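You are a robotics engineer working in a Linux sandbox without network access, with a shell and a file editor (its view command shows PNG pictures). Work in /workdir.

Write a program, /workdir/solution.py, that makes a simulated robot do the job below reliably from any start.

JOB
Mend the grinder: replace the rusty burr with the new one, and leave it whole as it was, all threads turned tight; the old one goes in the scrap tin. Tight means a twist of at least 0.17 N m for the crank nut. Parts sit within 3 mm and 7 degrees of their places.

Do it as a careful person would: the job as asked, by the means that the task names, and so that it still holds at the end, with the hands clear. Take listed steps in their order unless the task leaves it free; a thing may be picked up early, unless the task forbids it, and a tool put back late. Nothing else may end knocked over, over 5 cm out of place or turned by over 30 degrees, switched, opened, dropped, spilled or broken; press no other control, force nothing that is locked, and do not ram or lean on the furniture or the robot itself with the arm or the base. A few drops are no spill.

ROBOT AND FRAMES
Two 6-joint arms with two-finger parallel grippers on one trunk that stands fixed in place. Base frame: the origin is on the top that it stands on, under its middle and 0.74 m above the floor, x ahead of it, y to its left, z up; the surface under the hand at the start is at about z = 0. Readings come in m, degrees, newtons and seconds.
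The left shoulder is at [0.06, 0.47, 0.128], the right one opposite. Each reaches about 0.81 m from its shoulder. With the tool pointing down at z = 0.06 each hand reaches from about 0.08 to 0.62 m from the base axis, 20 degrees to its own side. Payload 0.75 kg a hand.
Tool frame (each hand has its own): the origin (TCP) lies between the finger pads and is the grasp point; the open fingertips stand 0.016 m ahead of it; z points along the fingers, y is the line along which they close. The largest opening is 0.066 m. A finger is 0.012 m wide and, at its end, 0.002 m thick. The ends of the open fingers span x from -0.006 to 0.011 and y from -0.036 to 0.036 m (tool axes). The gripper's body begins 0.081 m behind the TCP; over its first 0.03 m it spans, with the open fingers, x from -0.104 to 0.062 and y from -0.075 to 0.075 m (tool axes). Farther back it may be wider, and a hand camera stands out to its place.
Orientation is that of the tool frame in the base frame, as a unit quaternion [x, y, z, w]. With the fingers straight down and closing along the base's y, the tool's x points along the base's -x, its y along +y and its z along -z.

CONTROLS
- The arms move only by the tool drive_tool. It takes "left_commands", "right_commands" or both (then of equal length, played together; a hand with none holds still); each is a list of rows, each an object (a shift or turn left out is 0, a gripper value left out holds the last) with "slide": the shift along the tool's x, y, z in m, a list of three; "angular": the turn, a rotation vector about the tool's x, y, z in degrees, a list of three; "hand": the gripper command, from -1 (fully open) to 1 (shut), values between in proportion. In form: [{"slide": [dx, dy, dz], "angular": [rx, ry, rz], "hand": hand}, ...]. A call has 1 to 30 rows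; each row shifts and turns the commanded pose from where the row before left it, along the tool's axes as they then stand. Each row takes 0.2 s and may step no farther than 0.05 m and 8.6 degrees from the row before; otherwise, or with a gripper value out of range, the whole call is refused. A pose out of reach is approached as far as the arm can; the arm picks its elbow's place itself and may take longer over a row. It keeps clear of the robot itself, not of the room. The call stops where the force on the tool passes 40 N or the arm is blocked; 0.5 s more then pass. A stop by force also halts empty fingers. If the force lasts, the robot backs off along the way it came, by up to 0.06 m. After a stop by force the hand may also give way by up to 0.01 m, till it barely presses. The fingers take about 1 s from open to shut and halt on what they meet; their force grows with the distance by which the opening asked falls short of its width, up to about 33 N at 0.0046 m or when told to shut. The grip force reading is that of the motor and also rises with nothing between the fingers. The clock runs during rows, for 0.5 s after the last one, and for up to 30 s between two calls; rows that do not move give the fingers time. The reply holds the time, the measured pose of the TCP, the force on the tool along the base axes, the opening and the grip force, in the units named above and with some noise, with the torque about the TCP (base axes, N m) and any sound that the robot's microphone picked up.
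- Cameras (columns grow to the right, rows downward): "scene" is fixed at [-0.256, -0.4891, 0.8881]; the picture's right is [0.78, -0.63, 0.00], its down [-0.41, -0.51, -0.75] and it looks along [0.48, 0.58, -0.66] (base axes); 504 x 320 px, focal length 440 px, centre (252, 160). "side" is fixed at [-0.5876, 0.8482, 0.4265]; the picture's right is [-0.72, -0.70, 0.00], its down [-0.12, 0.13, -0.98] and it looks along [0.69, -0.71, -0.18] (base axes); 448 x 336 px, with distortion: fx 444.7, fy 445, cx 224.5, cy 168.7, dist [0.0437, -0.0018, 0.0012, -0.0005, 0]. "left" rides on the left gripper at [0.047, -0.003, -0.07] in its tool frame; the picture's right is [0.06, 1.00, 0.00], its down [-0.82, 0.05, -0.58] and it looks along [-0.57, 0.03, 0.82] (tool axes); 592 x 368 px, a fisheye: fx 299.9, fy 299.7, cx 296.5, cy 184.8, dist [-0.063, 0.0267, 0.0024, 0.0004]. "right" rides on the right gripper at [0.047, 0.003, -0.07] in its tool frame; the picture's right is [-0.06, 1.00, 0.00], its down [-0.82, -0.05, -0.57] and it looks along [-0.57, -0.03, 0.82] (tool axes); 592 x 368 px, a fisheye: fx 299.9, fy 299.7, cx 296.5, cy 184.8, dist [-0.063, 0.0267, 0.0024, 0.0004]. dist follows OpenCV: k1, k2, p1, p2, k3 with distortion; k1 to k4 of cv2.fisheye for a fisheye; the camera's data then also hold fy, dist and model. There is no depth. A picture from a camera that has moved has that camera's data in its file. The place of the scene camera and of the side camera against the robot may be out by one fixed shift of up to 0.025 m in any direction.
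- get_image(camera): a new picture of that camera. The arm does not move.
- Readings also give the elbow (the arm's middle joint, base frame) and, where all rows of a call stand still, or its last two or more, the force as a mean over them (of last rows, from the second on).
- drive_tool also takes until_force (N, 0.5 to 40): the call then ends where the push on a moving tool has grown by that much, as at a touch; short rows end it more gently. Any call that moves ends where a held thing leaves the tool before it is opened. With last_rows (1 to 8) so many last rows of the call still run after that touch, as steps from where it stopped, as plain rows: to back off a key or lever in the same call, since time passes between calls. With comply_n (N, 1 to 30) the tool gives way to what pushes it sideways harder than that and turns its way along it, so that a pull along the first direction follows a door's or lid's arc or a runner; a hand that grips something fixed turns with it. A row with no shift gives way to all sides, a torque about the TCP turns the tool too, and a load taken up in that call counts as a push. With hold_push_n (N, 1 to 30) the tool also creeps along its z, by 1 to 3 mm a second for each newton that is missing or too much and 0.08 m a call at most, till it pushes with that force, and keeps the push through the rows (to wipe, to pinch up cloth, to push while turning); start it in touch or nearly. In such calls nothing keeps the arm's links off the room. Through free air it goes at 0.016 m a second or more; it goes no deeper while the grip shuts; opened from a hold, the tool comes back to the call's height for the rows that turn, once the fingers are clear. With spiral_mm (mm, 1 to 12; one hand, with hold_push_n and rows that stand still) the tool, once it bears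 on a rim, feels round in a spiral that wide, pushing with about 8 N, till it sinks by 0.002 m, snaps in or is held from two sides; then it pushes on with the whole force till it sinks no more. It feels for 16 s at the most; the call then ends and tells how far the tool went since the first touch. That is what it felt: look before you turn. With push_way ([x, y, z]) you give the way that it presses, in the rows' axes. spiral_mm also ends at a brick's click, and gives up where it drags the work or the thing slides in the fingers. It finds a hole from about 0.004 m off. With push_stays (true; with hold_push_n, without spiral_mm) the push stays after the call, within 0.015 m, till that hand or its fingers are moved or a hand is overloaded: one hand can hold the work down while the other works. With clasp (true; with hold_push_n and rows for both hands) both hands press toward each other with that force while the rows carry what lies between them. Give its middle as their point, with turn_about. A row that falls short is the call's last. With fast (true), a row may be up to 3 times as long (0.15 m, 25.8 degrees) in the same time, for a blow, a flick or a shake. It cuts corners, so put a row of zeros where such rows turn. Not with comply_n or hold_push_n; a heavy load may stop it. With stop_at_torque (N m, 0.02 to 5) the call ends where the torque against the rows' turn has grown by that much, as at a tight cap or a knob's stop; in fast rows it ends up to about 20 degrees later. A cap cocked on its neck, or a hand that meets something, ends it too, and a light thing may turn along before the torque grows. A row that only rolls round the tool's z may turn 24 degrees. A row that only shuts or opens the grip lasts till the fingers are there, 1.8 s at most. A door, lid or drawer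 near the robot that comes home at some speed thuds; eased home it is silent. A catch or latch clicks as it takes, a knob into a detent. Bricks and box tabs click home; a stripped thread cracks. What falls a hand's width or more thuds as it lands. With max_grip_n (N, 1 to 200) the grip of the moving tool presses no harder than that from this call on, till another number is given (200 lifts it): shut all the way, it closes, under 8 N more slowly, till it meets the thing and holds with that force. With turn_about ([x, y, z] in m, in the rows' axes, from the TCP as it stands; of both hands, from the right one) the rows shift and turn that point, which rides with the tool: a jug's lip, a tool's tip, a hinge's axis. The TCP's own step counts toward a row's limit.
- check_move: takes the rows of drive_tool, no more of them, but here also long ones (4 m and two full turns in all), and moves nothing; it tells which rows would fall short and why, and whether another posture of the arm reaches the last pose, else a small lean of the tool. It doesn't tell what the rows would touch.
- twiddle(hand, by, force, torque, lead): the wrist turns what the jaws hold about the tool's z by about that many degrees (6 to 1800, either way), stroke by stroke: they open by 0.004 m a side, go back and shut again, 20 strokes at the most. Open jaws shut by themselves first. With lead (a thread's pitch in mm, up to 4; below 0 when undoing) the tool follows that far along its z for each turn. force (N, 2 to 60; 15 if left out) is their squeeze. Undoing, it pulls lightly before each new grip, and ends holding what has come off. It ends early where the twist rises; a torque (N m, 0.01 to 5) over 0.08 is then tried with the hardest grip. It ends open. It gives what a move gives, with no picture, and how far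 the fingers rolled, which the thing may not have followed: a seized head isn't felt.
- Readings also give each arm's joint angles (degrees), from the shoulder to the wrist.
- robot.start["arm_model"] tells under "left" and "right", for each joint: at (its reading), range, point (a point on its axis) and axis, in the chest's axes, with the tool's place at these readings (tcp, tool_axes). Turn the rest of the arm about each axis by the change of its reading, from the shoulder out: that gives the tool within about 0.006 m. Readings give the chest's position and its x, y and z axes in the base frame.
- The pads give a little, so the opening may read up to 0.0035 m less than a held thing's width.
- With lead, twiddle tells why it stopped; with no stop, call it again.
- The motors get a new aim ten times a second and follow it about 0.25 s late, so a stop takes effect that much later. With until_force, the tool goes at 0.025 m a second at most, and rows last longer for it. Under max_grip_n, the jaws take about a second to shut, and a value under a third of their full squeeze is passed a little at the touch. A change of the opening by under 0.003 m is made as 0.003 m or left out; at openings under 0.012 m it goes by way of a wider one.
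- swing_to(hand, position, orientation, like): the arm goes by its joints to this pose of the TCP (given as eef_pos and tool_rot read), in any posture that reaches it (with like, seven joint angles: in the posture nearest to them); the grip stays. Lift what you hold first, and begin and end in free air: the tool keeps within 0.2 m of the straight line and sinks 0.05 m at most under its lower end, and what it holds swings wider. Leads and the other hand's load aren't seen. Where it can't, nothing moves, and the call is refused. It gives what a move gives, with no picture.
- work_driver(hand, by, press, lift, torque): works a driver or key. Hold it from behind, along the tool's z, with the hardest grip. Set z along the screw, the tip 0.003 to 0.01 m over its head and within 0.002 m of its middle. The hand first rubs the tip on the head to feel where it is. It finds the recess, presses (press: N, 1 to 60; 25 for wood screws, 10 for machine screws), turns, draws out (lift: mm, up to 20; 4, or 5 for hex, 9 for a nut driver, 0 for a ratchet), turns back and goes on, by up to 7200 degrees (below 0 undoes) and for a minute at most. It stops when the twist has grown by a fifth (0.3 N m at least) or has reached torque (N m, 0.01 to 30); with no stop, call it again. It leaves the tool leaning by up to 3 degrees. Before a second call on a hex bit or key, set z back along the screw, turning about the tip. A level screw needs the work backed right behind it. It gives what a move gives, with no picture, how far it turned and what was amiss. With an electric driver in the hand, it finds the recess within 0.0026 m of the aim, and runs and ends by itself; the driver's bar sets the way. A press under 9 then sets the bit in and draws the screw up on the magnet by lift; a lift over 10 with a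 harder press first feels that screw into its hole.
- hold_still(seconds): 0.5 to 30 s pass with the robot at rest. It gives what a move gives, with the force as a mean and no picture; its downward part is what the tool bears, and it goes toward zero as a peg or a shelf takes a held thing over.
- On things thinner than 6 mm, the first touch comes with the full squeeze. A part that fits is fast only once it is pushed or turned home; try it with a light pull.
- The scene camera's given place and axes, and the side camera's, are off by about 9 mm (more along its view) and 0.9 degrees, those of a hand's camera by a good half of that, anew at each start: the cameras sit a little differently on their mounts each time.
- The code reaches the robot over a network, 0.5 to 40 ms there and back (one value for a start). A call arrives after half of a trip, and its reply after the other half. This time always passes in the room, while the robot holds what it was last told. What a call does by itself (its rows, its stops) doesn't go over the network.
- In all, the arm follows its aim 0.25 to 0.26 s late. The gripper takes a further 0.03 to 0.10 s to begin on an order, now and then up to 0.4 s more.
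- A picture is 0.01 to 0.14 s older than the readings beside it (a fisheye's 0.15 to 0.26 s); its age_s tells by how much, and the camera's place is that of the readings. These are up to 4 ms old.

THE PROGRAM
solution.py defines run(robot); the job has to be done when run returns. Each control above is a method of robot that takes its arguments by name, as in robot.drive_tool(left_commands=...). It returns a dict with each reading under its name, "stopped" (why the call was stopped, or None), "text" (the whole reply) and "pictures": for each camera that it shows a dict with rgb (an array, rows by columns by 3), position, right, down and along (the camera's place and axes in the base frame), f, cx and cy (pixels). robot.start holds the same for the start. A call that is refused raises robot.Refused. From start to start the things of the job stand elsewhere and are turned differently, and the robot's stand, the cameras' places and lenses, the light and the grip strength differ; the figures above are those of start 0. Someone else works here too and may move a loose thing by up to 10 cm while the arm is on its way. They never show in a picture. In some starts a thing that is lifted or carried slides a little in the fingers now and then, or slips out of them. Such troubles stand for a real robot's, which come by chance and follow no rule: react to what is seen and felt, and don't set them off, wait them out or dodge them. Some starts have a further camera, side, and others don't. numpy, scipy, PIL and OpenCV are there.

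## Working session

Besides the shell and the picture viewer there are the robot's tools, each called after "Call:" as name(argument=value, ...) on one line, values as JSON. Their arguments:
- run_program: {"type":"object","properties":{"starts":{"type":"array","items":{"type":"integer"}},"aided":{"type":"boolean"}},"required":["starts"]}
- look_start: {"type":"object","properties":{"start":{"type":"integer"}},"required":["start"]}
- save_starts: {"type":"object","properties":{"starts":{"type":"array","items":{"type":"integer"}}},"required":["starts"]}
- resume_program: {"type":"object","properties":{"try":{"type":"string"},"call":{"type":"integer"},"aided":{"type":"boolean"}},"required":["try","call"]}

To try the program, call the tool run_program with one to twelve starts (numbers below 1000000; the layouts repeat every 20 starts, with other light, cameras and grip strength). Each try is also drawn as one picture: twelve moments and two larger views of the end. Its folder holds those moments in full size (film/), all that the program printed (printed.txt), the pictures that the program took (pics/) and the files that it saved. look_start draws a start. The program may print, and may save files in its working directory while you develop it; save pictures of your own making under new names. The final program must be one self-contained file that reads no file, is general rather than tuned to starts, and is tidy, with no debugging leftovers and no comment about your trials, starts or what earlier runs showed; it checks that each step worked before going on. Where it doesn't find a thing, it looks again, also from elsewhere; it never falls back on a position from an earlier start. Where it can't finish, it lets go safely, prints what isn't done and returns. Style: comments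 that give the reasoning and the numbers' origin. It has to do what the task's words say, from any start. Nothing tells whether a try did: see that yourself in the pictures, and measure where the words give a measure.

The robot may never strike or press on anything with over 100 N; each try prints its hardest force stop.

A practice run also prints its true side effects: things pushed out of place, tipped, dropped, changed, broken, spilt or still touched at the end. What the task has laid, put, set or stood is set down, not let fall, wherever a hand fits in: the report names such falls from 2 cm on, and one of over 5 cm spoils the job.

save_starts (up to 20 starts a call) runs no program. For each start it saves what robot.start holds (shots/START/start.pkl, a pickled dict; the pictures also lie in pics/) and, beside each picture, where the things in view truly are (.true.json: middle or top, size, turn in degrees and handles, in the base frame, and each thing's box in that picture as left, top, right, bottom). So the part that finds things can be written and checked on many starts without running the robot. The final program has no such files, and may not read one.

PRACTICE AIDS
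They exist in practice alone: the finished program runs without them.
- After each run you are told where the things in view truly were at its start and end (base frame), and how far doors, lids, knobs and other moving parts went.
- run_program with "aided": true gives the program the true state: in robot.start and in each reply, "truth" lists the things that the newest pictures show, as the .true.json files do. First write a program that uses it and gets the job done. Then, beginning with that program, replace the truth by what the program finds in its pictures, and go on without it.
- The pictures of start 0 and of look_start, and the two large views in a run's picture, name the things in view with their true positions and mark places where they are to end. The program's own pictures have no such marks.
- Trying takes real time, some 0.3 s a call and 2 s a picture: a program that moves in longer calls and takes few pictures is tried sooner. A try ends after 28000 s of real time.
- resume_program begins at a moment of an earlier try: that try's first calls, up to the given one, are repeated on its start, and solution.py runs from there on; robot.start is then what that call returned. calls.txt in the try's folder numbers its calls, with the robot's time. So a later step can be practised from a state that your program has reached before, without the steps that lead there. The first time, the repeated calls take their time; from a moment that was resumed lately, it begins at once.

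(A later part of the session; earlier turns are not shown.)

```bash
cd /workdir && sed -n 1010,1500p solution.py
```

```text
        mask = (r >= inner) & (r <= outer)
        mask = np.float32(mask / mask.sum())
        return cv2.filter2D(like, -1, mask) / np.maximum(cv2.filter2D(shown, -1, mask), 0.7)

    score = mean(blob.inner, blob.outer) - 1.5 * mean(1.6 * blob.outer, 2.1 * blob.outer)
    for _ in range(count):
        i, j = np.unravel_index(score.argmax(), score.shape)
        if score[i, j] < 0.15:
            return
        score[np.linalg.norm(grid - grid[i, j], axis=2) < 1.5 * blob.outer] = 0
        yield grid[i, j]


def guesses(view, thing, blob, place, level):
    """For each way a thing can rest on a level, the turns that lay its outline best round its
    blob, seen toward place. From one turn tried to the next it moves by about 7 pixels."""
    eye = view.T[:3, 3]
    pixel = np.linalg.norm(place - eye) / view.focal[0]
    extent = np.linalg.norm(thing.hull - blob.centre, axis=1).max()
    step = np.clip(7 * pixel / extent, 4 * DEG, 20 * DEG)
    for rest in thing.rests:
        height = apply(thing.lying(level * UP, rest), blob.centre)[2]
        at = eye + (place - eye) * (height - eye[2]) / (place[2] - eye[2])
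        period = thing.period if abs(rest[2, 2]) > 0.99 else 2 * math.pi
        poses = [pose(at, rot(yaw * UP) @ rest) @ pose(-blob.centre)
                 for yaw in np.linspace(0, period, 1 + int(period / step), endpoint=False)]
        scores = np.array([best_shift(view, outline(view, thing.solids, inv(view.T) @ T),
                                      (4 * MM + 0.1 * extent) / pixel)[1] for T in poses])
        peaks = scores * (scores >= np.maximum(np.roll(scores, 1), np.roll(scores, -1)))
        yield from (poses[i] for i in np.argsort(-peaks)[:3] if peaks[i] > 0)


def identify(view, thing, poses, others=()):
    """The best fit from any of the poses: resting as guessed or, after a tumble, leaning."""
    def refit(T, tilt=0.6, **options):
        return measure(view, thing, T, (8, 8, 3, tilt, tilt, 10), others,
                       about=inv(T) @ pose(thing.centre(T)), **options)

    fits = sorted((refit(T, shift=18) for T in poses), key=evidence, reverse=True)
    fits = [found for found in fits[:3] if found.count]
    fits = [refit(turned(view, thing, found.T, others))
            if thing.marks and abs(found.T[2, 2]) > 0.9 else found for found in fits]
    best = max(fits, key=evidence, default=NO_FIT)
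    if not (fits and thing.upset and len(thing.rests) > 1):
        return best
    leaning = max((refit(found.T, 15) for found in fits), key=evidence)
    return leaning if evidence(leaning) > 1.15 * evidence(best) else best


def turned(view, part, T, others):
    """A ring fits nearly as well at any turn. So its marks, the ears or the bar, are turned till
    those of their edges that a turn shifts meet the most contrast. In doubt the turn stays."""
    T, steps = inv(view.T) @ T, np.arange(-2, 3)[:, None]
    hiding = ([(solid, T) for solid in part.solids if solid not in part.marks]
              + [(solid, inv(view.T) @ P) for other, P in others for solid in other.solids])

    def contrast(pixels, across):
        rgb = sample(view.rgb, pixels[:, None] + steps * across[:, None])
        return np.linalg.norm(rgb[:, 2:] - rgb[:, :-2], axis=2).max(1) / (rgb.mean((1, 2)) + 20)

    def score(turn):
        edge = outline(view, part.marks, T @ upright(0, 0, 0, turn), hiding, spacing=3)
        if not len(edge.pixels):
            return 0.5 * (turn == 0)
        along = edge.normals[:, ::-1] * (1, -1)
        shifted = normals_of(view, edge.points, np.cross(T[:3, 2], edge.points - T[:3, 3]))[1]
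        gain = contrast(edge.pixels, edge.normals) - contrast(edge.pixels, along)
        return gain.clip(-0.5, 0.5) @ np.abs((shifted * along).sum(1)) + 0.5 * (turn == 0)

    return view.T @ T @ upright(0, 0, 0, max(np.arange(-90, 90, 3) * DEG, key=score))


def measure(view, thing, guess, spread, others=(), solids=None, about=None, **options):
    """Fits a thing near the pose guess, which is trusted to spread: three shifts in mm and three
    turns in degrees. others are (thing, pose) pairs that may hide it."""
    eye = inv(view.T)
    hiding = [(solid, eye @ T) for other, T in others for solid in other.solids]
    spread = np.array(spread) * np.repeat([MM, DEG], 3)
    found = fit(view, lambda T: outline(view, solids or thing.solids, T, hiding, spacing=4),
                eye @ guess, spread, thing.middle if about is None else about, **options)
    return found._replace(T=view.T @ found.T)


def clearness(found):
    return found.share * found.sure


def evidence(found):
    """Edge points that bear a fit out, less half as many as do not."""
    return found.count * (1.5 - 0.5 / max(found.share, 0.01))


# ---------------------------------------------------------------- where there is room

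class Room:
    """Maps of the table: the heights of what stands on it, and where it was seen to be bare."""

    CELL = 5 * MM
    # Room kept round obstacles, sideways and above: at the least, and by choice.
    MARGINS = ((7 * MM, 3 * MM), (25 * MM, 18 * MM))

    def __init__(self, shoulders):
        self.grid = table_grid(self.CELL)
        # In the middle a mast leans back by 20 degrees from a round, stepped foot. Each arm
        # stands on a low eight-sided plate (sizes as seen in the fixed cameras' pictures).
        x, y, _ = np.moveaxis(self.grid, -1, 0)
        mast = (x < 0.03) * (np.abs(y) < 0.028) * (0.1 + (0.03 - x) / math.tan(20 * DEG))
        foot = 0.065 * self.within((0, 0), 0.054) + 0.055 * self.within((0, 0), 0.041)
        self.robot = np.float32(np.maximum(mast, foot))
        sides = np.array([toward(angle * DEG) for angle in range(0, 360, 45)]).T
        for shoulder in shoulders:
            plate = ((self.grid - shoulder) @ sides).max(2) < 0.102
            self.robot += 0.012 * plate + 0.18 * self.within(shoulder, 0.065)
        # Till the leaflet is found, its height may be met anywhere.
        self.leaflet = np.full_like(self.robot, 0.265)

    def within(self, place, radius):
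        return np.linalg.norm(self.grid[..., :2] - place[:2], axis=2) < radius

    def cells(self, points):
        cells = np.round((points[..., :2] - self.grid[0, 0, :2]) / self.CELL).astype(int)
        return np.clip(cells, 0, np.array(self.robot.shape) - 1)

    def at(self, chart, points):
        cells = self.cells(points)
        return chart[cells[..., 0], cells[..., 1]]

    def heights(self, things):
        """The map of what stands on the table: the robot, the leaflet and these things."""
        heights = np.maximum(self.robot, self.leaflet)
        for thing in things:
            for solid in thing.solids:
                points, layer = apply(thing.T, solid.hull), np.zeros_like(heights)
                cv2.fillConvexPoly(layer, cv2.convexHull(np.int32(self.cells(points)[:, ::-1])),
                                   float(points[:, 2].max()))
                heights = np.maximum(heights, layer)
        return heights

    def floors(self, things):
        """For each of the margins, the height that any point of the hand has to stay above."""
        heights = self.heights(things)
        standing = heights > TIN_FLOOR + 3 * MM
        return [cv2.dilate(np.float32(np.where(standing, heights + above, -1)),
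                           np.uint8(disc(beside, self.CELL) <= beside + MM))
                for beside, above in self.MARGINS]

    def depths(self, floors, hand, T, points):
        """How far the tool at T has to rise to clear each floor; the forearm counts too."""
        wrist, elbow = hand.links(T)
        side = 0.03 * toward(hand.bearing(wrist) + math.pi / 2)
        arm = np.linspace(wrist, elbow, 16) - 0.035 * UP
        points = np.vstack([apply(T, points), arm, arm + side, arm - side])
        return np.array([(self.at(floor, points) - points[:, 2]).max() for floor in floors])

    def bare(self, view):
        """Where a picture shows the table top, and which cells it shows at all."""
        like, shown = view.match("table", self.grid)
        return cv2.medianBlur(np.float32(like), 3) > 0.5, shown

    def find_leaflet(self, views, near):
        """The leaflet is an easel 0.42 m wide: find its foot line, with table before it and
        paper behind it. From there it rises to 0.265 m within 0.09 m and is 0.195 m deep."""
        table = np.any([self.bare(view)[0] for view in views], 0)
        paper = np.any([view.match("steel", self.grid)[0] > 0.5 for view in views], 0) & ~table
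        chart = np.float32(paper) - table
        patch = np.moveaxis(np.mgrid[-45:46, -45:46, :1], 0, -1)[:, :, 0] * self.CELL
        best = (0.3, None, None)
        for yaw in np.arange(-60, 61, 2) * DEG:
            depth, along, _ = np.moveaxis(patch @ rot(yaw * UP), -1, 0)
            mask = np.sign(depth) * (np.abs(depth) < 0.03) * (np.abs(along) < 0.21)
            score = cv2.filter2D(chart, -1, np.float32(mask / np.abs(mask).sum()),
                                 borderType=cv2.BORDER_CONSTANT) * self.within(near, 0.33)
            if score.max() > best[0]:
                best = (score.max(), self.grid.reshape(-1, 3)[score.argmax()], yaw)
        _, foot, yaw = best
        if foot is None:
            return False
        depth, along, _ = np.moveaxis((self.grid - foot) @ rot(yaw * UP), -1, 0)
        self.leaflet = np.float32(np.clip(depth * 0.265 / 0.09, 0.01, 0.265)
                                  * ((depth > -5 * MM) & (depth < 0.2) & (np.abs(along) < 0.22)))
        return True

    def route(self, floors, hand, goal, points):
        """The shortest way to goal: straight or bowed to a side, and lifted over what is below.
        A load is raised before it goes across, so that it is never swung toward a thing."""
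        start, best = hand.T, (math.inf, None)
        line = goal[:3, 3] - start[:3, 3]
        turn = abs(hand.roll_at(goal) - hand.roll_at(start))
        shares = np.linspace(0, 1, 3 + int(max(np.linalg.norm(line) / 0.012, turn / (5 * DEG))))
        straight = [hand.between(start, goal, share) for share in shares]
        aside = toward(math.atan2(line[1], line[0]) + math.pi / 2)
        for bow in (0, 0.06, -0.06, 0.12, -0.12, 0.2, -0.2):
            poses = [pose(out * aside) @ T
                     for out, T in zip(bow * np.sin(math.pi * shares), straight)]
            least, wanted = np.array([self.depths(floors, hand, T, points) for T in poses]).T
            lowest = np.array([apply(T, points)[:, 2].min() for T in poses])
            least, wanted = np.maximum(least, -lowest), np.maximum(wanted, 0.018 - lowest)
            most = np.array([hand.headroom(T) for T in poses])
            lifts = taut(shares, np.clip(wanted, 0, 0.3))
            if hand.load:
                level = np.array([T[2, 3] for T in poses])
                lifts = np.maximum.accumulate((level + lifts)[::-1])[::-1] - level
            lifts = np.minimum(lifts, most)
            poses = [raised(T, lift) for T, lift in zip(poses, lifts)]
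            if (least > lifts).any():
                continue
            poses.append(goal)
            places = np.array([T[:3, 3] for T in [start] + poses])
            cost = (np.linalg.norm(np.diff(places, axis=0), axis=1).sum() + abs(bow)
                    + 10 * np.clip(wanted - lifts, 0, 0.03).max())
            best = min(best, (cost, poses), key=lambda option: option[0])
        return best[1]


def taut(x, y):
    """The heights of a string pulled tight over the points (x, y)."""
    corners = []
    for point in zip(x, y):
        while len(corners) > 1:
            (x0, y0), (x1, y1) = corners[-2:]
            if (y1 - y0) * (point[0] - x0) > (point[1] - y0) * (x1 - x0):
                break
            corners.pop()
        corners.append(point)
    return np.interp(x, *zip(*corners))


# ---------------------------------------------------------------- what is where

# A wide search can take one of two close edges for the other; so a narrow one is tried too.
NARROW = (3, 3, 2, 2)
# The slides (mm) and swings (degrees) in the fingers from which a held part's fit is started.
SLIPS = [(0, 0), (4, 0), (0, 8), (0, -8), (8, 0), (0, 18), (0, -18), (12, 0), (16, 0)]


class Scene:
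    """Knows where the things are, moves the hands among them and looks at them."""

    def __init__(self, robot):
        self.hands = [Hand(robot, "left"), Hand(robot, "right")]
        self.room = Room([hand.shoulder for hand in self.hands])
        self.body, self.tin = body(), tin()
        self.nut, self.crank, self.hopper = nut(), crank(), hopper()
        self.old, self.new = burr("rusty burr", "rust", "rust"), burr("new burr", "steel", "mirror")
        self.everything = [self.body, self.tin, self.nut, self.crank, self.hopper,
                           self.old, self.new]
        self.leaflet_found = False
        # How unsure the joint offsets of both arms are, and the grinder's x, y and turn. The 2 to 6
        # degrees by which a hand is off come mostly from the light wrist.
        self.doubt = np.diag(np.r_[np.tile([0.6, 0.7, 0.9, 2.5, 2.5, 2.5], 2) * DEG,
                                   0.05, 0.05, 10 * DEG] ** 2)

    def things(self, *but):
        """The things that are known to lie somewhere."""
        held = [hand.load for hand in self.hands]
        return [thing for thing in self.everything
                if thing.T is not None and thing not in held and thing not in but]

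    def over(self, below, place, reach):
        return below.T is not None and (np.abs(apply(inv(below.T), place)[:2]) < reach).all()

    def mounted(self, thing):
        """Whether a thing is on the shaft; no part's hole lets it stray by a fifth of its size."""
        return thing is self.body or (
            thing.T is not None and tilt_of(thing.T) < 30 * DEG
            and self.over(self.body, apply(thing.T, thing.foot * UP), thing.size / 5))

    def on_deck(self, place):
        return place[2] > DECK and self.over(self.body, place, 0.06)

    def in_tin(self, place):
        return self.over(self.tin, place, (0.062, 0.052))

    def grinder(self):
        return [thing for thing in self.things() if self.mounted(thing)]

    def misfit(self, part):
        """Shift and turn of a part against its place in the grinder."""
        about = pose(part.foot * UP)
        error = gap(about, inv(self.body.T) @ part.T @ about)
        error[5] = wrap(error[5], part.period) if part.period else 0
        return error

    def lies(self, part):
        """Where a part is: in its "seat", elsewhere on the "grinder", on the "table", in the "tin"
        or on its "brim". Seated means within the task's 3 mm and 7 degrees, less the measure's
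        error. A part that is right down has been centred by its seat, so its height counts most."""
        if self.mounted(part):
            error = np.abs(self.misfit(part))
            near = (error[:3] < (4 * MM, 4 * MM, 2.5 * MM)).all()
            return "seat" if near and np.linalg.norm(error[3:]) < 6.2 * DEG else "grinder"
        if not self.in_tin(part.centre()):
            return "grinder" if self.on_deck(part.centre()) else "table"
        inside = np.abs(apply(inv(self.tin.T), part.points())[:, :2]) < (0.066, 0.056)
        return "tin" if inside.all() and part.centre()[2] < TIN_FLOOR + 0.03 else "brim"

    # ------------------------------------------------------------ moving about

    def shape(self, hand):
        points = hand_points(hand.width)
        return np.vstack([points, hand.load.points(hand.held)]) if hand.load else points

    def travel(self, hand, goal):
        """One arm moves at a time, while the other waits over its own side of the table."""
        for other in self.hands:
            if other is not hand:
                self.rest(other)
        self.go(hand, goal)

    def go(self, hand, goal):
        """Moves through free air; with a load at half the speed, so that it does not swing."""
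        route = self.room.route(self.room.floors(self.things()), hand, goal, self.shape(hand))
        if route is None:
            raise Setback(f"the {hand.side} hand has no clear way to {np.round(goal[:3, 3], 2)}")
        if not hand.load:
            route = route[:-2:2] + route[-2:]
        hand.line(*route, step=0.015 if hand.load else 0.027)

    def rest(self, hand):
        """Straight before its shoulder, and higher than anything on the table."""
        place = (0.28, hand.shoulder[1], 0.32)
        if np.linalg.norm(hand.T[:3, 3] - place) > 0.05:
            self.go(hand, pose(place, downward(0)))

    def viewpoint(self, hand, target, distance, heading=None):
        """A pose that shows target just under the fingertips, 22 degrees from the tool's z."""
        heading = hand.bearing(target) if heading is None else heading
        floors, shape = self.room.floors(self.things()), self.shape(hand)
        heights = self.room.heights([thing for thing in self.things()
                                     if np.linalg.norm((thing.centre() - target)[:2]) > 0.03])
        options = []
        for turn, lean, further in itertools.product((0, 25, -25, 50, -50, 90, -90),
                                                     (0, 10, 20, 30), (1, 1.25, 1.6)):
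            R = downward(heading + turn * DEG, lean * DEG)
            eye = target - distance * further * R @ (-math.sin(22 * DEG), 0, math.cos(22 * DEG))
            T, sight = pose(eye - R @ hand.eye[:3, 3], R), np.linspace(eye, target, 30)[:-3]
            cost = abs(turn) / 60 + lean / 30 + 2 * (further - 1) + hand.strain(T)
            if (cost < math.inf and hand.headroom(T) > 0
                    and self.room.depths(floors, hand, T, shape)[1] < 0):
                hidden = self.leaflet_found and (self.room.at(heights, sight) > sight[:, 2]).any()
                options.append((cost + 3 * hidden, T))
        return min(options, key=lambda option: option[0])[1] if options else None

    def look_at(self, hand, target, distance, heading=None):
        """A picture of a place, or None if the hand cannot get one."""
        T = self.viewpoint(hand, target, distance, heading)
        if T is None:
            return None
        if np.linalg.norm(gap(hand.T, T) * (1, 1, 1, 0.1, 0.1, 0.1)) > 0.015:
            self.travel(hand, T)
        return hand.look()

    def nearest(self, place):
        """The hand to look at a place with: one that holds something stays in charge."""
        busy = [hand for hand in self.hands if hand.load]
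        return busy[0] if busy else min(
            self.hands, key=lambda hand: np.linalg.norm(hand.shoulder[:2] - place[:2]))

    # ------------------------------------------------------------ measuring

    def around(self, place, *but):
        """What may hide a thing at place."""
        return ([(thing, thing.T) for thing in self.things(*but) if thing.seen
                 and np.linalg.norm((thing.centre() - place)[:2]) < 0.2]
                + [(hand.load, hand.T @ hand.held) for hand in self.hands
                   if hand.load and hand.load not in but])

    def calibrate(self, hand, view, found):
        """The grinder stands upright and fast, so its picture tells how far the joints' readings
        are off. A Kalman step; the offsets drift a little with posture and load."""
        mine = slice(0, 6) if hand is self.hands[0] else slice(6, 12)
        in_camera, about = inv(view.T) @ found.T @ self.body.middle, self.body.middle

        def error(x):
            camera = hand.fk(hand.q + x[mine])[0] @ hand.eye
            return gap(about, inv(upright(x[12], x[13], 0, x[14])) @ camera @ in_camera)

        P = self.doubt
        P[mine, mine] += np.eye(6) * (0.1 * DEG) ** 2
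        noise = (inv(found.info + np.eye(6))
                 + np.diag(np.repeat([0.1 * MM, 0.1 * DEG], 3) ** 2))
        x = before = np.r_[self.hands[0].offset, self.hands[1].offset, self.body.T[:2, 3],
                           yaw_of(self.body.T)]
        for _ in range(3):
            J = np.array([error(x + 1e-6 * unit) - error(x) for unit in np.eye(15)]).T / 1e-6
            gain = P @ J.T @ inv(J @ P @ J.T + noise)
            x = before - gain @ (error(x) + J @ (before - x))
        self.doubt = P - gain @ J @ P
        hand.offset = x[mine]
        self.hands[0].offset, self.hands[1].offset = x[:6], x[6:12]
        shift = upright(x[12], x[13], 0, x[14]) @ inv(self.body.T)
        for thing in self.grinder():
            thing.T = shift @ thing.T
        view.T = hand.T @ hand.eye

    def sight(self, hand, view):
        """Corrects a hand by the grinder, if the picture shows enough of it."""
        whole = [self.body] + [self.hopper] * (self.hopper in self.things() and self.hopper.seen
                                               and self.lies(self.hopper) == "seat")
        solids = [solid for thing in whole for solid in thing.solids]
        others = self.around(self.body.T[:3, 3], *whole)
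        if not self.hopper.seen:
            others.append((self.hopper, self.body.T))
        for options in ({"reaches": (6, 4, 3, 2, 2)}, {"shift": 24}):
            found = measure(view, self.body, self.body.T, (4, 4, 4, 1.5, 1.5, 1.5), others, solids,
                            **options)
            if found.sure and found.count > 60:
                self.calibrate(hand, view, found)
                return True
        return False

    def face_grinder(self, hand, heading=None):
        """A close picture of the grinder, by which the hand has been corrected."""
        heading = hand.bearing(self.body.T[:3, 3]) if heading is None else heading
        for turn, distance in ((0, 0.22), (0, 0.28), (30, 0.25), (-30, 0.25)):
            top = self.body.T[:3, 3] + 0.11 * UP
            view = self.look_at(hand, top, distance, heading + turn * DEG)
            if view and self.sight(hand, view):
                return view
        raise Setback("the grinder is not to be seen where it stood")

    def sighting(self, view, thing):
        """The best fit of a loose thing: as it was, else anyhow. It may lie on the table, in the
        tin or, after a tumble, on top of the grinder."""
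        heights, eye = self.room.heights([self.body]), view.T[:3, 3]

        def in_sight(place):
            sight = np.linspace(place, eye, 60)
            return (np.linalg.norm(place - eye) < 0.6
                    and (self.room.at(heights, sight) < sight[:, 2] + 0.03).all())

        def possible(found):
            centre = thing.centre(found.T)
            return found.sure and self.room.at(heights, centre) < centre[2]

        def level(place):
            if self.on_deck(place):
                return self.old.hull[:, 2].max() if self.over(self.body, place, 0.025) else DECK
            return TIN_FLOOR * (thing is not self.tin and self.in_tin(place))

        def places(blob):
            height = blob.centre[2] - thing.foot
            yield from filter(in_sight, places_of(view, blob, height))
            if thing.upset:
                yield from filter(self.on_deck, places_of(view, blob, DECK + 0.01 + height))

        best = NO_FIT
        if thing.T is not None and not self.mounted(thing):
            place, R = thing.centre(), thing.levelled(thing.T)[:3, :3]
            guess = thing.lying(place * (1, 1, 0) + level(place) * UP, R)
            best = identify(view, thing, [guess], self.around(place, thing))
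        for blob in thing.blobs:
            if best.sure and best.share > 0.8:
                break
            for place in places(blob):
                # From above a ring looks much the same either way up; only a tumble turns it over.
                poses = [T for T in guesses(view, thing, blob, place, level(place))
                         if thing.upset or T[2, 2] > -0.5]
                found = identify(view, thing, poses, self.around(place, thing))
                if possible(found) and evidence(found) > 1.15 * evidence(best) * best.sure:
                    best = found
        if not best.sure:
            return NO_FIT
        # An outline that is a pixel off in size puts a thing millimetres too far or too near. The
        # hand knows the table's height to 1.5 mm, so the rest is taken back along the sight; but
        # what has tumbled may lie on top of something.
        place, lowest = thing.centre(best.T), thing.points(best.T)[:, 2].min()
        likely = np.clip(lowest, -1.5 * MM, math.inf if thing.upset else level(place) + 1.5 * MM)
        shift = (place - eye) * (likely - lowest) / (place - eye)[2]
        return best._replace(T=pose(shift) @ best.T)

    def spot(self, view, thing):
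        """Notes where a picture shows a loose thing; tells whether it does."""
        found = self.sighting(view, thing)
        if found.count:
            self.note(thing, found.T)
        return found.count > 0

    def note(self, thing, T):
        """Takes a fitted pose as the place where a loose thing lies."""
        thing.T, thing.seen = thing.levelled(thing.alike(T)), True

    def spot_mounted(self, view, part):
        """Finds a part on the grinder: in its seat, or stuck on the way there."""
        others, best = self.around(self.body.T[:3, 3], part), NO_FIT
        about = pose(part.pad * UP)

        def refit(T, **options):
            return measure(view, part, T, (0.6, 0.6, 3, 2, 2, 8), others, about=about, **options)

        for height in [0] + part.gates + [THREAD] * (part is self.nut):
```

```bash
cd /workdir && sed -n 1500,1860p solution.py
```

```text
        for height in [0] + part.gates + [THREAD] * (part is self.nut):
            turns = range(0, 360, 20) if height and part is self.crank else [0]
            # Till the nut clamps it, the crank hangs to its knob's side by 4 degrees.
            for turn, droop in itertools.product(turns, [0, 4][:1 + (part is self.crank)]):
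                guess = (self.body.T @ upright(0, 0, height, turn * DEG) @ about
                         @ pose(R=rot([droop * DEG, 0, 0])) @ inv(about))
                found = refit(guess)
                # A burr that is right down has its ears in their slots.
                if found.count and part.marks and (height or part is self.hopper):
                    found = refit(turned(view, part, found.T, others))
                best = max(best, found, refit(guess, reaches=NARROW), key=clearness)
            if best.share > 0.7:
                break
        if best.sure:
            part.T, part.seen = part.alike(best.T), True
        return best.sure

    def weigh(self, hand, view):
        """Measures how the part sits in the fingers. They centre it between them and keep it
        parallel to them, but it may slide or swing along the pads, or have rolled as they shut."""
        part, was, pad = hand.load, hand.T @ hand.held, hand.T @ pose(PAD)
        others = self.around(hand.T[:3, 3], part)

        def refit(T, spread=(3, 1, 3, 1, 4, 3), **options):
            return measure(view, part, T, spread, others, about=inv(T) @ pad, **options)

        best = refit(was, reaches=NARROW) if hand.clearest else NO_FIT
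        for slide, swing in SLIPS:
            swung = pad @ pose(R=rot([0, swing * DEG, 0])) @ inv(pad) @ was
            found = refit(raised(swung, -slide * MM))
            if found.count and part.marks:
                found = refit(turned(view, part, found.T, others))
            best = max(found, best, key=clearness)
            if best.share > max(0.75, hand.clearest - 0.08):
                break
        # A dark part shows poorly before the dark hopper. A clearer measure holds good then,
        # unless this picture speaks against it: a slip by 1.5 mm costs a share of 0.2 or more.
        if (best.share < hand.clearest - 0.15
                and refit(was, [0.02] * 6).share > max(0.5, best.share - 0.14)):
            return True
        if best.sure:
            held = inv(hand.T) @ best.T
            hand.held, hand.clearest = held, best.share
        return best.sure

    # ------------------------------------------------------------ searching

    def lookouts(self, near):
        """Pictures of the table, beginning at the place near and going farther and farther."""
        places = [np.array([x, y, 0.0])
                  for x in (0.12, 0.27, 0.42) for y in np.linspace(-0.4, 0.4, 6)]
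        places.sort(key=lambda place: np.linalg.norm(place[:2] - near[:2]))
        first = near * (1, 1, 0)
        for place, turn, distance in ([(first, 0, 0.25), (first, 50, 0.33)]
                                      + [(place, 0, 0.38) for place in places]):
            hand = self.nearest(place)
            if self.room.at(self.room.leaflet * self.leaflet_found, place) < 0.1:
                view = self.look_at(hand, place, distance, hand.bearing(place) + turn * DEG)
                if view:
                    yield view

    def confirm(self, hand, thing):
        """A close look, which tells a thing from a chance likeness to it: from there even the
        nut shows some 50 edge points. On the grinder, the shaft is kept behind the thing."""
        place = thing.centre()
        heading = heading_of(hand.T) if abs(hand.roll_at(hand.T)) < 1 else None
        if self.on_deck(place):
            heading = math.atan2(*(self.body.centre() - place)[1::-1])
        view = self.look_at(hand, place, 0.115 + 0.7 * thing.size, heading)
        found = self.sighting(view, thing) if view else NO_FIT
        if evidence(found) > 25:
            self.note(thing, found.T)
        return evidence(found) > 25

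    def locate(self, thing, hand=None):
        """Looks for a thing where it was last, then round about."""
        near = self.body.T[:3, 3] if thing.T is None else thing.centre()
        hand, views, thing.seen = hand or self.nearest(near), [], False
        if self.over(self.body, near, 0.11) and near[2] > 0.09:
            heading = heading_of(hand.T) if abs(hand.roll_at(hand.T)) < 1 else hand.bearing(near)
            # That it is not right in its seat is believed only after looks from three sides.
            for turn in (0, 40, -40):
                views.append(self.face_grinder(hand, heading + turn * DEG))
                if self.spot_mounted(views[-1], thing) and self.lies(thing) == "seat":
                    break
            if thing.seen:
                return
        elif thing.T is not None and self.confirm(hand, thing):
            return
        thing.upset |= thing.T is not None
        for view in itertools.chain(views, self.lookouts(near)):
            if self.spot(view, thing) and self.confirm(self.nearest(thing.centre()), thing):
                return
        thing.seen = False
        raise Lost(f"the {thing.name} is not to be found")

    def find_grinder(self, hand):
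        """Finds the whole grinder with a hand whose readings may still be off by degrees."""
        solids = self.body.solids + self.hopper.solids + self.crank.solids
        side, blob = np.sign(hand.shoulder[1]), self.body.blobs[0]
        # The places looked at cover what both arms reach, from the middle outward.
        places = [(x, side * y, 0.1) for y in (0.05, 0.2, -0.1, 0.35) for x in (0.25, 0.15, 0.38)]
        if self.body.T is not None:
            places = [self.body.T[:3, 3] + 0.1 * UP] + places
        for place in places:
            view = self.look_at(hand, np.array(place), 0.32)
            for x, y, _ in places_of(view, blob, blob.centre[2]) if view else ():
                found = max((measure(view, self.body, upright(x, y, 0, yaw * DEG),
                                     (15, 15, 15, 4, 4, 10), (), solids,
                                     reaches=(16, 12, 9, 6, 4, 3, 2, 2))
                             for yaw in range(0, 360, 30)), key=lambda f: f.share * f.count)
                if found.sure and found.count > 100:
                    if self.body.T is None:
                        for thing in (self.body, self.nut, self.crank, self.hopper, self.old):
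                            thing.T, thing.seen = upright(*found.T[:2, 3], 0, yaw_of(found.T)), True
                    self.calibrate(hand, view, found)
                    return True
        return False

    def survey(self):
        """Each hand is corrected by the grinder from three sides and then maps its half."""
        views = []
        for hand in sorted(self.hands, key=lambda hand: abs(hand.T[1, 3])):
            if not self.find_grinder(hand):
                raise Trouble(f"the {hand.side} hand does not find the grinder")
            place = self.body.T[:3, 3]
            for turn in (-40, 40):
                view = self.look_at(hand, place + 0.1 * UP, 0.28, hand.bearing(place) + turn * DEG)
                if view and self.sight(hand, view):
                    views.append(view)
            for out in np.sign(hand.shoulder[1]) * np.array([0.05, 0.2]):
                view = self.look_at(hand, place + (0.05, out, 0), 0.38, heading=0)
                if view:
                    views.append(view)
        self.leaflet_found = self.room.find_leaflet(views, self.body.T[:3, 3])
        if not self.leaflet_found:
            raise Trouble("the leaflet is not to be found, so it cannot be kept clear of")
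        # From here on the grinder is the fixed point that the hands are corrected by.
        self.doubt[12:], self.doubt[:, 12:] = 0, 0
        for thing in (self.tin, self.new):
            found = max((self.sighting(view, thing) for view in views), key=evidence)
            if evidence(found) > 40:
                self.note(thing, found.T)
            else:
                self.locate(thing)


# ---------------------------------------------------------------- the job

# The nut's M6 thread: its pitch, and how far the nut rises till it is free.
PITCH, THREAD = 1 * MM, 6 * MM
# The last joint turns 175 degrees either way; some of that is kept for its offset and play.
STROKE = 160 * DEG
# The fingers pass round the nut with 5 mm to spare on each side.
NUT_OPEN = 0.036
# The task's twist for a tight nut, in N m.
TIGHT = 0.17
# Rounds of looking, taking and putting for one part: enough to turn it over and to lose it twice.
TRIES = 12
# A hole is found from 0.7 mm off, so two rings of six tries cover 2.5 mm. Each try is a shift in
# x and y and a turn; that is for the ring-shaped parts, whose own turn is measured less exactly.
PECKS = [(0, 0, 0)] + [
    (*radius * MM * toward(angle * DEG)[:2], turn * (-1) ** i * DEG)
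    for radius, first, turn in ((1.1, 60, 0), (1.1, 0, 2), (1.9, 90, 0), (1.9, 30, 4))
    for i, angle in enumerate(range(first, first + 360, 120))]

# A hand and a grip for a part, and where they take it next.
Way = namedtuple("Way", "cost hand grip to")


class Job(Scene):
    """Takes the parts from place to place. Its costs only rank choices: 1 is about as bad as a
    joint near its limit or a hand that leans by 45 degrees."""

    # The twist at which the nut has been felt to come tight; 0 till then.
    tight = 0.0

    # ------------------------------------------------------------ choosing grips and places

    def effort(self, floors, hand, grip, P, lift):
        """How awkward it is for the open hand to stand round a part at P and to rise by lift."""
        T = P @ grip.T
        if T[2, 2] > -0.3:
            return math.inf
        strain = max(hand.strain(T), hand.strain(raised(T, lift)))
        if strain == math.inf:
            return strain
        least, wanted = self.room.depths(floors, hand, T, hand_points(opening(grip.width)))
        return math.inf if least > 0 else strain + slant(-T[2, 2]) + 25 * np.clip(wanted, 0, 0.04)

    def floors_at(self, part, where):
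        """What the hand has to keep above; the grips are made to clear the grinder itself."""
        return self.room.floors(self.things(part, *self.grinder() * (where == "seat")))

    def best_goal(self, floors, hand, part, grip, where):
        """Of the poses in its "seat" or in the "tin" that would do for a part, the handiest."""
        if where == "tin":
            (laying, cost), lift = part.laying(grip, 0.2), 0.05
            poses = [part.lying(self.tin.T[:3, 3] * (1, 1, 0) + TIN_FLOOR * UP,
                                rot(yaw * DEG * UP) @ laying) for yaw in range(0, 360, 30)]
        else:
            cost, lift = 0, part.clear + 4 * MM
            step = 2 * math.pi if part is self.hopper else part.period or 15 * DEG
            poses = [self.body.T @ upright(0, 0, 0, yaw) for yaw in np.arange(0, 6.2, step)]
        return min(((cost + self.effort(floors, hand, grip, P, lift), P) for P in poses),
                   key=lambda option: option[0])

    def ways(self, part, where):
        """All ways on for a part, the cheapest first, but for what it costs to take it up.
        A stop on the table counts 3, and the more the less upright the part then lies."""
        rescues = [] if self.mounted(part) else part.rescues
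        direct = {"table": [], "seat": part.grips, "tin": part.grips + rescues}[where]
        ways, floors = [], self.floors_at(part, where)
        for hand, grip in itertools.product(self.hands, direct):
            cost = self.best_goal(floors, hand, part, grip, where)[0]
            ways.append(Way(grip.cost + cost, hand, grip, where))
        for grip in part.grips + rescues:
            cost = 3 + grip.cost + 2 * part.laying(grip)[1]
            ways += [Way(cost, hand, grip, "table") for hand in self.hands]
        return sorted((way for way in ways if way.cost < 25), key=lambda way: way.cost)

    def rough_ways(self, floors, part):
        """Ways that only lay a fallen part in the open. On the table they are the last resort;
        on the grinder it is half hidden, so that an exact grip could not be aimed."""
        base = 0 if self.on_deck(part.centre()) else 15
        return [Way(base + grip.cost, hand, grip, "table")
                for grip in part.rough_grips() for hand in self.hands
                if self.room.depths(floors, hand, part.T @ grip.T, hand_points(grip.width))[0] < 0]

    def price(self, floors, way, part, P, lift=0.03):
        """What a way costs in all with the part at P. Only a part that stands upright is taken
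        exactly enough to go straight to its seat."""
        if way.to == "seat" and tilt_of(P) > 20 * DEG or part.clearance(way.grip, P[2:3, :3]) < 0:
            return math.inf
        return way.cost + self.effort(floors, way.hand, way.grip, P, lift)

    def plan(self, part, where, failures):
        """The best way for a part, and the place on the table that it needs, if any. A hand or
        grip that has failed costs more each time, and so does each further stop on the table."""
        floors, lift, ways = self.floors_at(part, "table"), 0.03, self.ways(part, where)
        if self.mounted(part):
            floors, lift = self.floors_at(part, "seat"), part.clear + 4 * MM - self.misfit(part)[2]
        elif part.upset:
            ways += self.rough_ways(floors, part)
        options = [way._replace(cost=self.price(floors, way, part, part.T, lift) + 0.4 * (
            failures[way.hand] + 2 * failures[way.hand, id(way.grip)] + 5 * failures[way.to]))
            for way in ways]
        roomless = Counter()
        for way in sorted(options, key=lambda way: way.cost):
            if way.cost == math.inf or way.to == "table" and roomless[way.hand] > 2:
                continue
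            if way.to != "table":
                return way, None
            spare = self.parking(way.hand, part, way.grip, where)
            if spare is not None:
                return way, spare
            roomless[way.hand] += 1
        raise Lost(f"neither hand can move the {part.name} from where it lies")

    def spaces(self, hand, part, grip, where):
        """Poses on the table with room round them from which a part can go on, the best first."""
        floors, laying = self.room.floors(self.things(part)), part.laying(grip)[0]
        taken = self.room.heights(self.things(part)) > 0
        if part is not self.new and not self.mounted(self.new):
            taken |= self.room.within(self.new.centre(), 0.06)
        space = cv2.distanceTransform(np.uint8(~taken), cv2.DIST_L2, 5) * Room.CELL
        ways = self.ways(part, "seat" if where == "table" else where)
        takers = {way.hand for way in ways if way.to != "table"} or self.hands
        options, facing = [], heading_of(pose(R=laying) @ grip.T)
        for place in self.room.grid[::4, ::4].reshape(-1, 3):
            away = np.linalg.norm(place - self.body.T[:3, 3])
            if away > 0.55 or place[0] < 0.06 or self.room.at(space, place) < 0.04:
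                continue
            # It should lie near a hand that can finish its way. Both arms reach only a strip down
            # the middle, so by choice that is kept free for handing over.
            far = min(np.linalg.norm(place - taker.shoulder) for taker in takers)
            remote = 3 * away + 20 * max(0, far - 0.55) + (abs(place[1]) < 0.12)
            for turn in range(-90, 91, 30):
                yaw = hand.bearing(place) + turn * DEG - facing
                P = part.lying(place, rot(yaw * UP) @ laying)
                free = self.room.at(space, part.points(P)).min()
                cost = remote + 20 * max(0, 0.07 - free) + hand.strain(P @ grip.T)
                if free > 0.025 and cost < math.inf:
                    options.append((cost, P))
        # Only the 200 most promising are priced in full. Yet another stop counts double.
        ways = sorted((way._replace(cost=way.cost + 3 * (way.to == "table")) for way in ways),
                      key=lambda way: way.cost)
        best = []
        for cost, P in sorted(options, key=lambda option: option[0]):
            cost += self.effort(floors, hand, grip, P, 0.08) - hand.strain(P @ grip.T)
            onward = 30.0
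            for way in ways if cost < math.inf else ():
                if way.cost >= onward:
                    break
                onward = min(onward, self.price(floors, way, part, P))
            if cost < math.inf:
                best.append((cost + onward, P))
            if len(best) == 200:
                break
        return sorted(best, key=lambda option: option[0])

    def parking(self, hand, part, grip, where):
        """One of the best spaces that is seen to be bare, or None. A load would hide it."""
        options = self.spaces(hand, part, grip, where)
        for _ in range(5):
            if not options:
                break
            least, best = options[0]
            view = None if hand.load else self.look_at(hand, part.centre(best), 0.3)
            if view is None:
                return best
            bare, shown = self.room.bare(view)
            doubtful = cv2.blur(np.float32(~bare), (9, 9))
            covered = cv2.blur(np.float32(shown & ~bare), (9, 9))
            for cost, P in options:
                if cost < least + 0.6 and self.room.at(doubtful, part.points(P)).max() < 0.1:
                    return P
            options = [(cost, P) for cost, P in options[1:]
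                       if self.room.at(covered, part.points(P)).max() < 0.1]
        return None

    # ------------------------------------------------------------ taking

    def backed(self, T, distance):
        """The way out from a grip: straight up, or along the fingers where they lean much."""
        return pose(distance * (UP if T[2, 2] < -0.9 else -T[:3, 2])) @ T

    def reach_for(self, hand, part, grip):
        """Brings the open fingers round a part, looking twice on the way."""
        hand.jaws(OPEN)
        if self.mounted(part):
            self.face_grinder(hand, heading_of(part.T @ grip.T))
            T = self.upright_on_shaft(part) @ grip.T
            self.travel(hand, raised(T, min(0.022, hand.headroom(T))))
            self.sight(hand, hand.look())
        else:
            T, floors = part.T @ grip.T, self.room.floors(self.things())
            # The camera sees little behind the fingers, so the first look is from farther back.
            views = [T @ pose((0.05, 0, -0.08)), T @ pose((0.02, 0, -0.075))]
            views += [self.backed(T, up) for up in (0.075, 0.11, 0.05)]
            self.travel(hand, min(views, key=lambda V: hand.strain(V) == math.inf or
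                                  self.room.depths(floors, hand, V, self.shape(hand))[0] > -5 * MM))
            hand.line(self.aim(hand, part, grip) @ pose(-0.032 * UP))
            T = self.aim(hand, part, grip)
            hand.line(self.backed(T, 0.025))
        if opening(grip.width) < OPEN:
            hand.jaws(opening(grip.width))
        hand.line(self.backed(T, 3 * MM), step=0.007)
        hand.settle(T, within=0.7 * MM, height=1.2)

    def aim(self, hand, part, grip):
        """Where the tool has to go for a grip, by a new picture. If that has changed by over
        25 mm or 20 degrees, or leaves the hand no room over the table, it is planned anew."""
        was, part.seen = part.T, False
        if not self.spot(hand.look(), part):
            raise Setback(f"the {part.name} is not where it was")
        if grip.rough:
            middle = part.blobs[0].centre
            part.T = pose(apply(part.T, middle) - apply(was, middle)) @ was
        if np.linalg.norm(gap(was @ grip.T, part.T @ grip.T) * np.repeat([1, 0.07], 3)) > 0.025:
            part.seen = False
```

```bash
cd /workdir && sed -n 1860,2210p solution.py
```

```text
            part.seen = False
            raise Setback(f"the {part.name} does not lie as it did")
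        if part.clearance(grip, part.T[2:3, :3]) < -2 * MM:
            raise Setback(f"the {part.name} leaves no room for the grip that was chosen")
        return part.T @ grip.T

    def upright_on_shaft(self, part):
        """The pose that the shaft will give a part once the fingers hold it."""
        error = self.misfit(part)
        if self.lies(part) == "seat":
            error[:3] = 0
        return upright(*(self.body.T @ pose(error[:3]))[:3, 3], yaw_of(part.T))

    def lift(self, hand):
        """Straight up till the part is off the grinder or the table; then a look at it."""
        part = hand.load
        P = hand.T @ hand.held
        clear = SHAFT_TIP + 8 * MM if self.on_deck(part.centre(P)) else 0.02
        rise = clear - part.points(P)[:, 2].min()
        if rise > 0:
            T = raised(hand.T, min(rise, hand.headroom(hand.T)))
            hand.line(T, step=0.005)
            hand.settle(T, within=1.5 * MM, tries=3)
        self.weigh(hand, hand.look())

    # ------------------------------------------------------------ putting

    def height(self, hand, T):
        """How far the tool is above T."""
        return hand.T[2, 3] - T[2, 3]

    def release(self, hand):
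        hand.relax()
        hand.let_go()
        hand.line(self.backed(hand.T, min(0.03, hand.headroom(hand.T))), step=0.006)

    def set_down(self, hand, goal):
        """Lowers the part till the arm stops following its command."""
        part = hand.load
        self.travel(hand, raised(goal @ inv(hand.held), 0.035))
        view = hand.look()
        self.weigh(hand, view)
        if self.in_tin(part.centre(goal)):
            if not self.spot(view, self.tin):
                self.locate(self.tin)
            if not self.over(self.tin, part.centre(goal), 0.012):
                raise Setback("the tin has been moved")
        self.lower(hand, goal @ inv(hand.held), 10 * MM)
        self.creep(hand, goal @ inv(hand.held), 2 * MM, -12 * MM)
        self.release(hand)

    def park(self, hand, where, spare=None):
        """Sets the load down at the spare place; at a new one if it has swung in the fingers."""
        part = hand.load
        if spare is None or part.clearance(hand.grip, spare[2:3, :3]) < -4 * MM:
            spare = self.parking(hand, part, hand.grip, where)
        if spare is None:
            raise Trouble(f"there is no room on the table for the {part.name}")
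        self.set_down(hand, spare)

    def lower(self, hand, T, height):
        """Centres the tool over T and takes it straight down to that height above it."""
        if self.height(hand, T) > height + 2 * MM:
            hand.settle(raised(T, self.height(hand, T)), within=1.2 * MM, tries=3)
            hand.line(raised(T, height), step=0.005)

    def creep(self, hand, T, touch, lowest):
        """Sinks toward T's axis till the height lowest, or till the part bears on something, as
        it may near the height touch. A stretched arm then trails its command; a folded one is
        stiffer and shows a push beyond the 3 N that friction reads on the way down.
        From the touch on the hand is not steered, so that a chamfer can lead it."""
        behind, height, push = 0, self.height(hand, T), max(hand.force[2], 3) + 8
        while (height > lowest and hand.force[2] < push
               and behind < (6 * MM if height < touch + 4 * MM else 15 * MM)):
            drop = MM if 0 < height - touch < 4.5 * MM and not behind else 2 * MM
            sunk = hand.sink(drop, T if height > touch + 1.5 * MM else None)
            behind, height = 0 if sunk > 0.5 * drop else behind + drop - sunk, height - sunk
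        return height

    def enter(self, hand, goal, touch, lowest, enough):
        """Creeps past the height touch. A part that lands on a rim sticks there, as the wrist is
        too soft to drag it; so it is lifted and tried a little aside. Tells where it went in."""
        for x, y, turn in PECKS:
            aim = pose((x, y, 0)) @ goal @ upright(0, 0, 0, turn if hand.load.marks else 0)
            T = aim @ inv(hand.held)
            if x or y:
                up = raised(T, touch + 12 * MM)
                hand.line(raised(up, min(0, hand.headroom(up))), step=0.005, touching=True)
            self.lower(hand, T, touch + 8 * MM)
            height = self.creep(hand, T, touch, lowest)
            if height < enough:
                return aim
            if height > touch + 5 * MM:
                break
        raise Setback(f"the {hand.load.name} does not go on")

    def insert(self, hand, goal):
        """Threads the part onto the shaft and takes it down as far as it goes without turning."""
        part, T = hand.load, goal @ inv(hand.held)
        hover = raised(T, part.clear + 14 * MM)
        self.travel(hand, raised(hover, min(0, hand.headroom(hover))))
        self.lower(hand, T, part.gates[0] + 14 * MM)
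        view = hand.look()
        self.sight(hand, view)
        if not self.weigh(hand, view):
            raise Setback(f"the {part.name} is not to be made out in the fingers")
        T = goal @ inv(hand.held)
        hand.settle(raised(T, self.height(hand, T)), within=1.2 * MM, tries=3)
        for gate in part.gates:
            goal = self.enter(hand, goal, gate, gate - 3.5 * MM, gate - 3.5 * MM)
        seat = THREAD if part is self.nut else 0
        self.enter(hand, goal, seat, seat - 4 * MM, seat + 3 * MM)

    # ------------------------------------------------------------ the nut

    def centre_on_nut(self, hand, left):
        """The pads hold the nut from 4 mm under to 7 mm over the planned height."""
        place = apply(self.body.T, self.nut.grips[0].T[:3, 3] + (left + MM) * UP)
        hand.settle(pose(place, downward(heading_of(hand.T))), within=1.1 * MM, tries=5)

    def new_bite(self, hand, roll, left):
        """Opens, rolls the wrist back and shuts again on the nut, left above its seat."""
        hand.relax()
        hand.let_go(NUT_OPEN)
        if np.abs(apply(inv(self.body.T), hand.T[:3, 3])[:2]).max() > 3.5 * MM:
            self.centre_on_nut(hand, left)
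        hand.roll(roll)
        for higher in (0, 2 * MM, -2 * MM):
            self.centre_on_nut(hand, left + higher)
            hand.jaws(0)
            if abs(hand.width - self.nut.grips[0].width) < 1.6 * MM:
                return
            hand.jaws(NUT_OPEN)
        raise Setback("the fingers do not find the nut on the shaft")

    def stroke(self, hand, to, **options):
        """Turns the nut; tells how far that raised it, and whether the twist ended the stroke."""
        start = hand.q[5]
        stopped = hand.roll(to, **options)
        return PITCH * (hand.q[5] - start) / (2 * math.pi), stopped

    def comes_off(self, hand):
        """A light pull; a longer one if the soft arm made under 11 N of that. A nut that has
        dropped back on its thread's start binds there unless it is turned as it is pulled."""
        start = hand.T
        for pull in (8 * MM, 14 * MM):
            if hand.force[2] > -11:
                hand.line(raised(start, pull), step=0.004, touching=True)
            if pull > 8 * MM and self.height(hand, start) < 3 * MM:
                hand.roll(min(hand.command[5] + 15 * DEG, STROKE), step=5 * DEG)
            if self.height(hand, start) > 3 * MM:
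                return True
        return False

    def unscrew(self, hand, grip):
        """A short wrench breaks the nut loose; long strokes follow till a pull lifts it off.
        On a nut that is still fast the fingers would walk off, so the twist ends a long stroke.
        The wrist's own friction reads about 0.1 N m; six turns take seven strokes."""
        part, self.tight = self.nut, 0.0
        left, roll, fast = max(0, self.misfit(part)[2]), hand.command[5], True
        part.seen = False
        for _ in range(14):
            self.new_bite(hand, roll, min(left, THREAD))
            if fast and left < THREAD / 2:
                self.stroke(hand, roll + 24 * DEG, step=6 * DEG)
            fast = hand.twist < -0.2
            if not fast:
                rise, fast = self.stroke(hand, STROKE, step=12 * DEG, stop_at_torque=0.12)
                left += rise
            if left > (THREAD / 2 if fast else THREAD) and self.comes_off(hand):
                part.T = hand.T @ inv(grip.T)
                return hand.take(part, grip)
            roll = 0 if fast else -STROKE
        raise Setback("the nut does not come off")

    def screw_on(self, hand, left):
        """Strokes till the twist rises, then the last few degrees by feel."""
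        idle, self.nut.seen, self.tight = [], False, 0.0
        for _ in range(14):
            rise, stopped = self.stroke(hand, -STROKE, step=8 * DEG, stop_at_torque=0.1)
            left = max(0, left + rise)
            if not stopped:
                idle.append(hand.twist)
            elif left < 2 * PITCH:
                self.tight = self.tighten(hand, np.median(idle or [0.13]))
            if self.tight:
                return self.release(hand)
            self.new_bite(hand, STROKE, left)
        raise Setback("the nut does not come tight")

    def tighten(self, hand, idle):
        """Small steps from rest, till the twist beyond the wrist's idle friction is half as much
        again as TIGHT; a quarter will do if the fingers can hold no more. Each bite is short, since
        they walk off a nut that no longer turns. Tells the twist if it is enough, else 0."""
        best = 0
        for bite in range(3):
            self.new_bite(hand, (8 - 8 * bite) * DEG, 0)
            twists = [0]
            for _ in range(10):
                hand.roll(hand.command[5] - 2 * DEG)
                twists.append(hand.twist - idle)
                best = max(best, np.mean(twists[-2:]))
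                if best > 1.5 * TIGHT:
                    return best
        return best if best > 1.25 * TIGHT else 0.0

    # ------------------------------------------------------------ the steps

    def done(self, part, where):
        """Whether a part is where it is wanted; the nut has to be tight there as well."""
        return self.lies(part) == where and (self.tight or part is not self.nut or where != "seat")

    def fetch(self, hand, part, grip, where):
        """Takes a part up; but a nut that is wanted on and has its thread is turned home."""
        self.reach_for(hand, part, grip)
        if part is not self.nut or not self.mounted(part):
            hand.take(part, grip)
        elif where == "seat" and self.misfit(part)[2] < THREAD - PITCH:
            left = max(0, self.misfit(part)[2])
            self.new_bite(hand, STROKE, left)
            self.screw_on(hand, left)
        else:
            self.unscrew(hand, grip)

    def deliver(self, hand, where):
        """Takes the load to its "seat" or to the "tin"; onto the table, if its grip is unfit."""
        part = hand.load
        cost, goal = self.best_goal(self.floors_at(part, where), hand, part, hand.grip, where)
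        if cost == math.inf:
            self.park(hand, where)
        elif where == "tin":
            self.set_down(hand, goal)
        else:
            self.insert(hand, goal)
            if part is self.nut:
                self.screw_on(hand, THREAD)
            else:
                self.release(hand)

    def bring(self, part, where, stops=0):
        """Takes a part to the "table", the "tin" or its "seat", and sees that it is there; on the
        way it is laid on the table at least so many times as stops says.
        A delivery that fails is tried once more; then the part is put down and taken anew."""
        hand, way, failures, deliveries = None, None, Counter(), 0
        part.seen &= self.mounted(part)
        for _ in range(TRIES):
            try:
                spare = None
                if not (hand and hand.load):
                    if not part.seen:
                        self.locate(part, hand)
                    if where == "tin" and not self.done(part, where):
                        self.locate(self.tin)
                    if self.done(part, where) and failures["table"] >= stops:
                        return
                    way, spare = self.plan(part, where, failures)
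                    hand, deliveries = way.hand, 0 if spare is not None else 2
                    self.fetch(hand, part, way.grip, where)
                if hand.load:
                    self.lift(hand)
                    deliveries -= 1
                    if deliveries < 0:
                        self.park(hand, where, spare)
                        failures["table"] += 1
                    else:
                        self.deliver(hand, where)
            except Setback as setback:
                print(f"Trying again: {setback}.")
                part.upset = True
                if way:
                    failures.update([hand, (hand, id(way.grip))])
                if hand and not hand.load:
                    with contextlib.suppress(Setback):
                        self.release(hand)
        raise Trouble(f"the {part.name} could not be brought to the {where}")

    def bring_out(self, part, where):
        """The nut or the crank may fall into the hopper, or too close under it for a hand. Then
        the parts in the way come off first, and it is laid in the open."""
        try:
            self.bring(part, where)
        except Lost as lost:
            if part.seen and self.mounted(part):
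                raise
            print(f"Opening the grinder to get at it: {lost}.")
            if not part.seen:
                part.T = raised(self.body.T, DECK - part.foot)
            below = [self.crank, self.hopper][part is self.crank:]
            for other in below:
                self.bring(other, "table")
            part.seen = False
            self.bring(part, "table", stops=1)
            for other in below[::-1] + [part] if where == "seat" else ():
                self.bring(other, "seat")

    def inspect(self):
        """The nut can jog the parts under it as it clamps them; then they are put on anew."""
        stack = [self.hopper, self.crank, self.nut]
        for attempt in range(3):
            for part in stack:
                self.locate(part, self.nearest(self.body.T[:3, 3]))
            good = list(itertools.takewhile(lambda part: self.done(part, "seat"), stack))
            if good == stack:
                return self.bring(self.old, "tin")
            if attempt == 2:
                raise Trouble(f"the {stack[len(good)].name} does not stay in its place")
            for part in stack[:len(good):-1]:
                self.bring(part, "table")
            for part in stack[len(good):]:
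                self.bring(part, "seat")

    def steps(self):
        """The job in its order: what each step is called, and what does it."""
        return [("find the grinder, the new burr and the tin", self.survey),
                ("take the crank nut off", lambda: self.bring_out(self.nut, "table")),
                ("take the crank off", lambda: self.bring_out(self.crank, "table")),
                ("take the hopper off", lambda: self.bring(self.hopper, "table")),
                ("put the rusty burr in the tin", lambda: self.bring(self.old, "tin")),
                ("seat the new burr", lambda: self.bring(self.new, "seat")),
                ("put the hopper back", lambda: self.bring(self.hopper, "seat")),
                ("put the crank back", lambda: self.bring_out(self.crank, "seat")),
                ("screw the crank nut tight", lambda: self.bring_out(self.nut, "seat")),
                ("see that all is in its place", self.inspect)]

    def leave(self):
        """Whatever is still held goes onto the table, or else onto what is below it, and the
        hands go clear."""
        for hand, last in itertools.product(self.hands, (False, False, True)):
            try:
                if hand.load and last:
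                    self.creep(hand, hand.T, -hand.T[2, 3], -hand.T[2, 3])
                    self.release(hand)
                elif hand.load:
                    self.lift(hand)
                    self.park(hand, "table")
                self.rest(hand)
            except (Trouble, hand.robot.Refused) as trouble:
                print(f"The {hand.side} hand is not clear yet: {trouble}.")


def run(robot):
    job = Job(robot)
    steps = job.steps()
    try:
        while steps:
            steps[0][1]()
            steps.pop(0)
        print(f"The grinder is mended; its crank nut is turned to {job.tight:.2f} N m.")
    except (Trouble, robot.Refused) as trouble:
        print(f"Stopped: {trouble}. Not done: {'; '.join(name for name, _ in steps)}.")
    job.leave()
```

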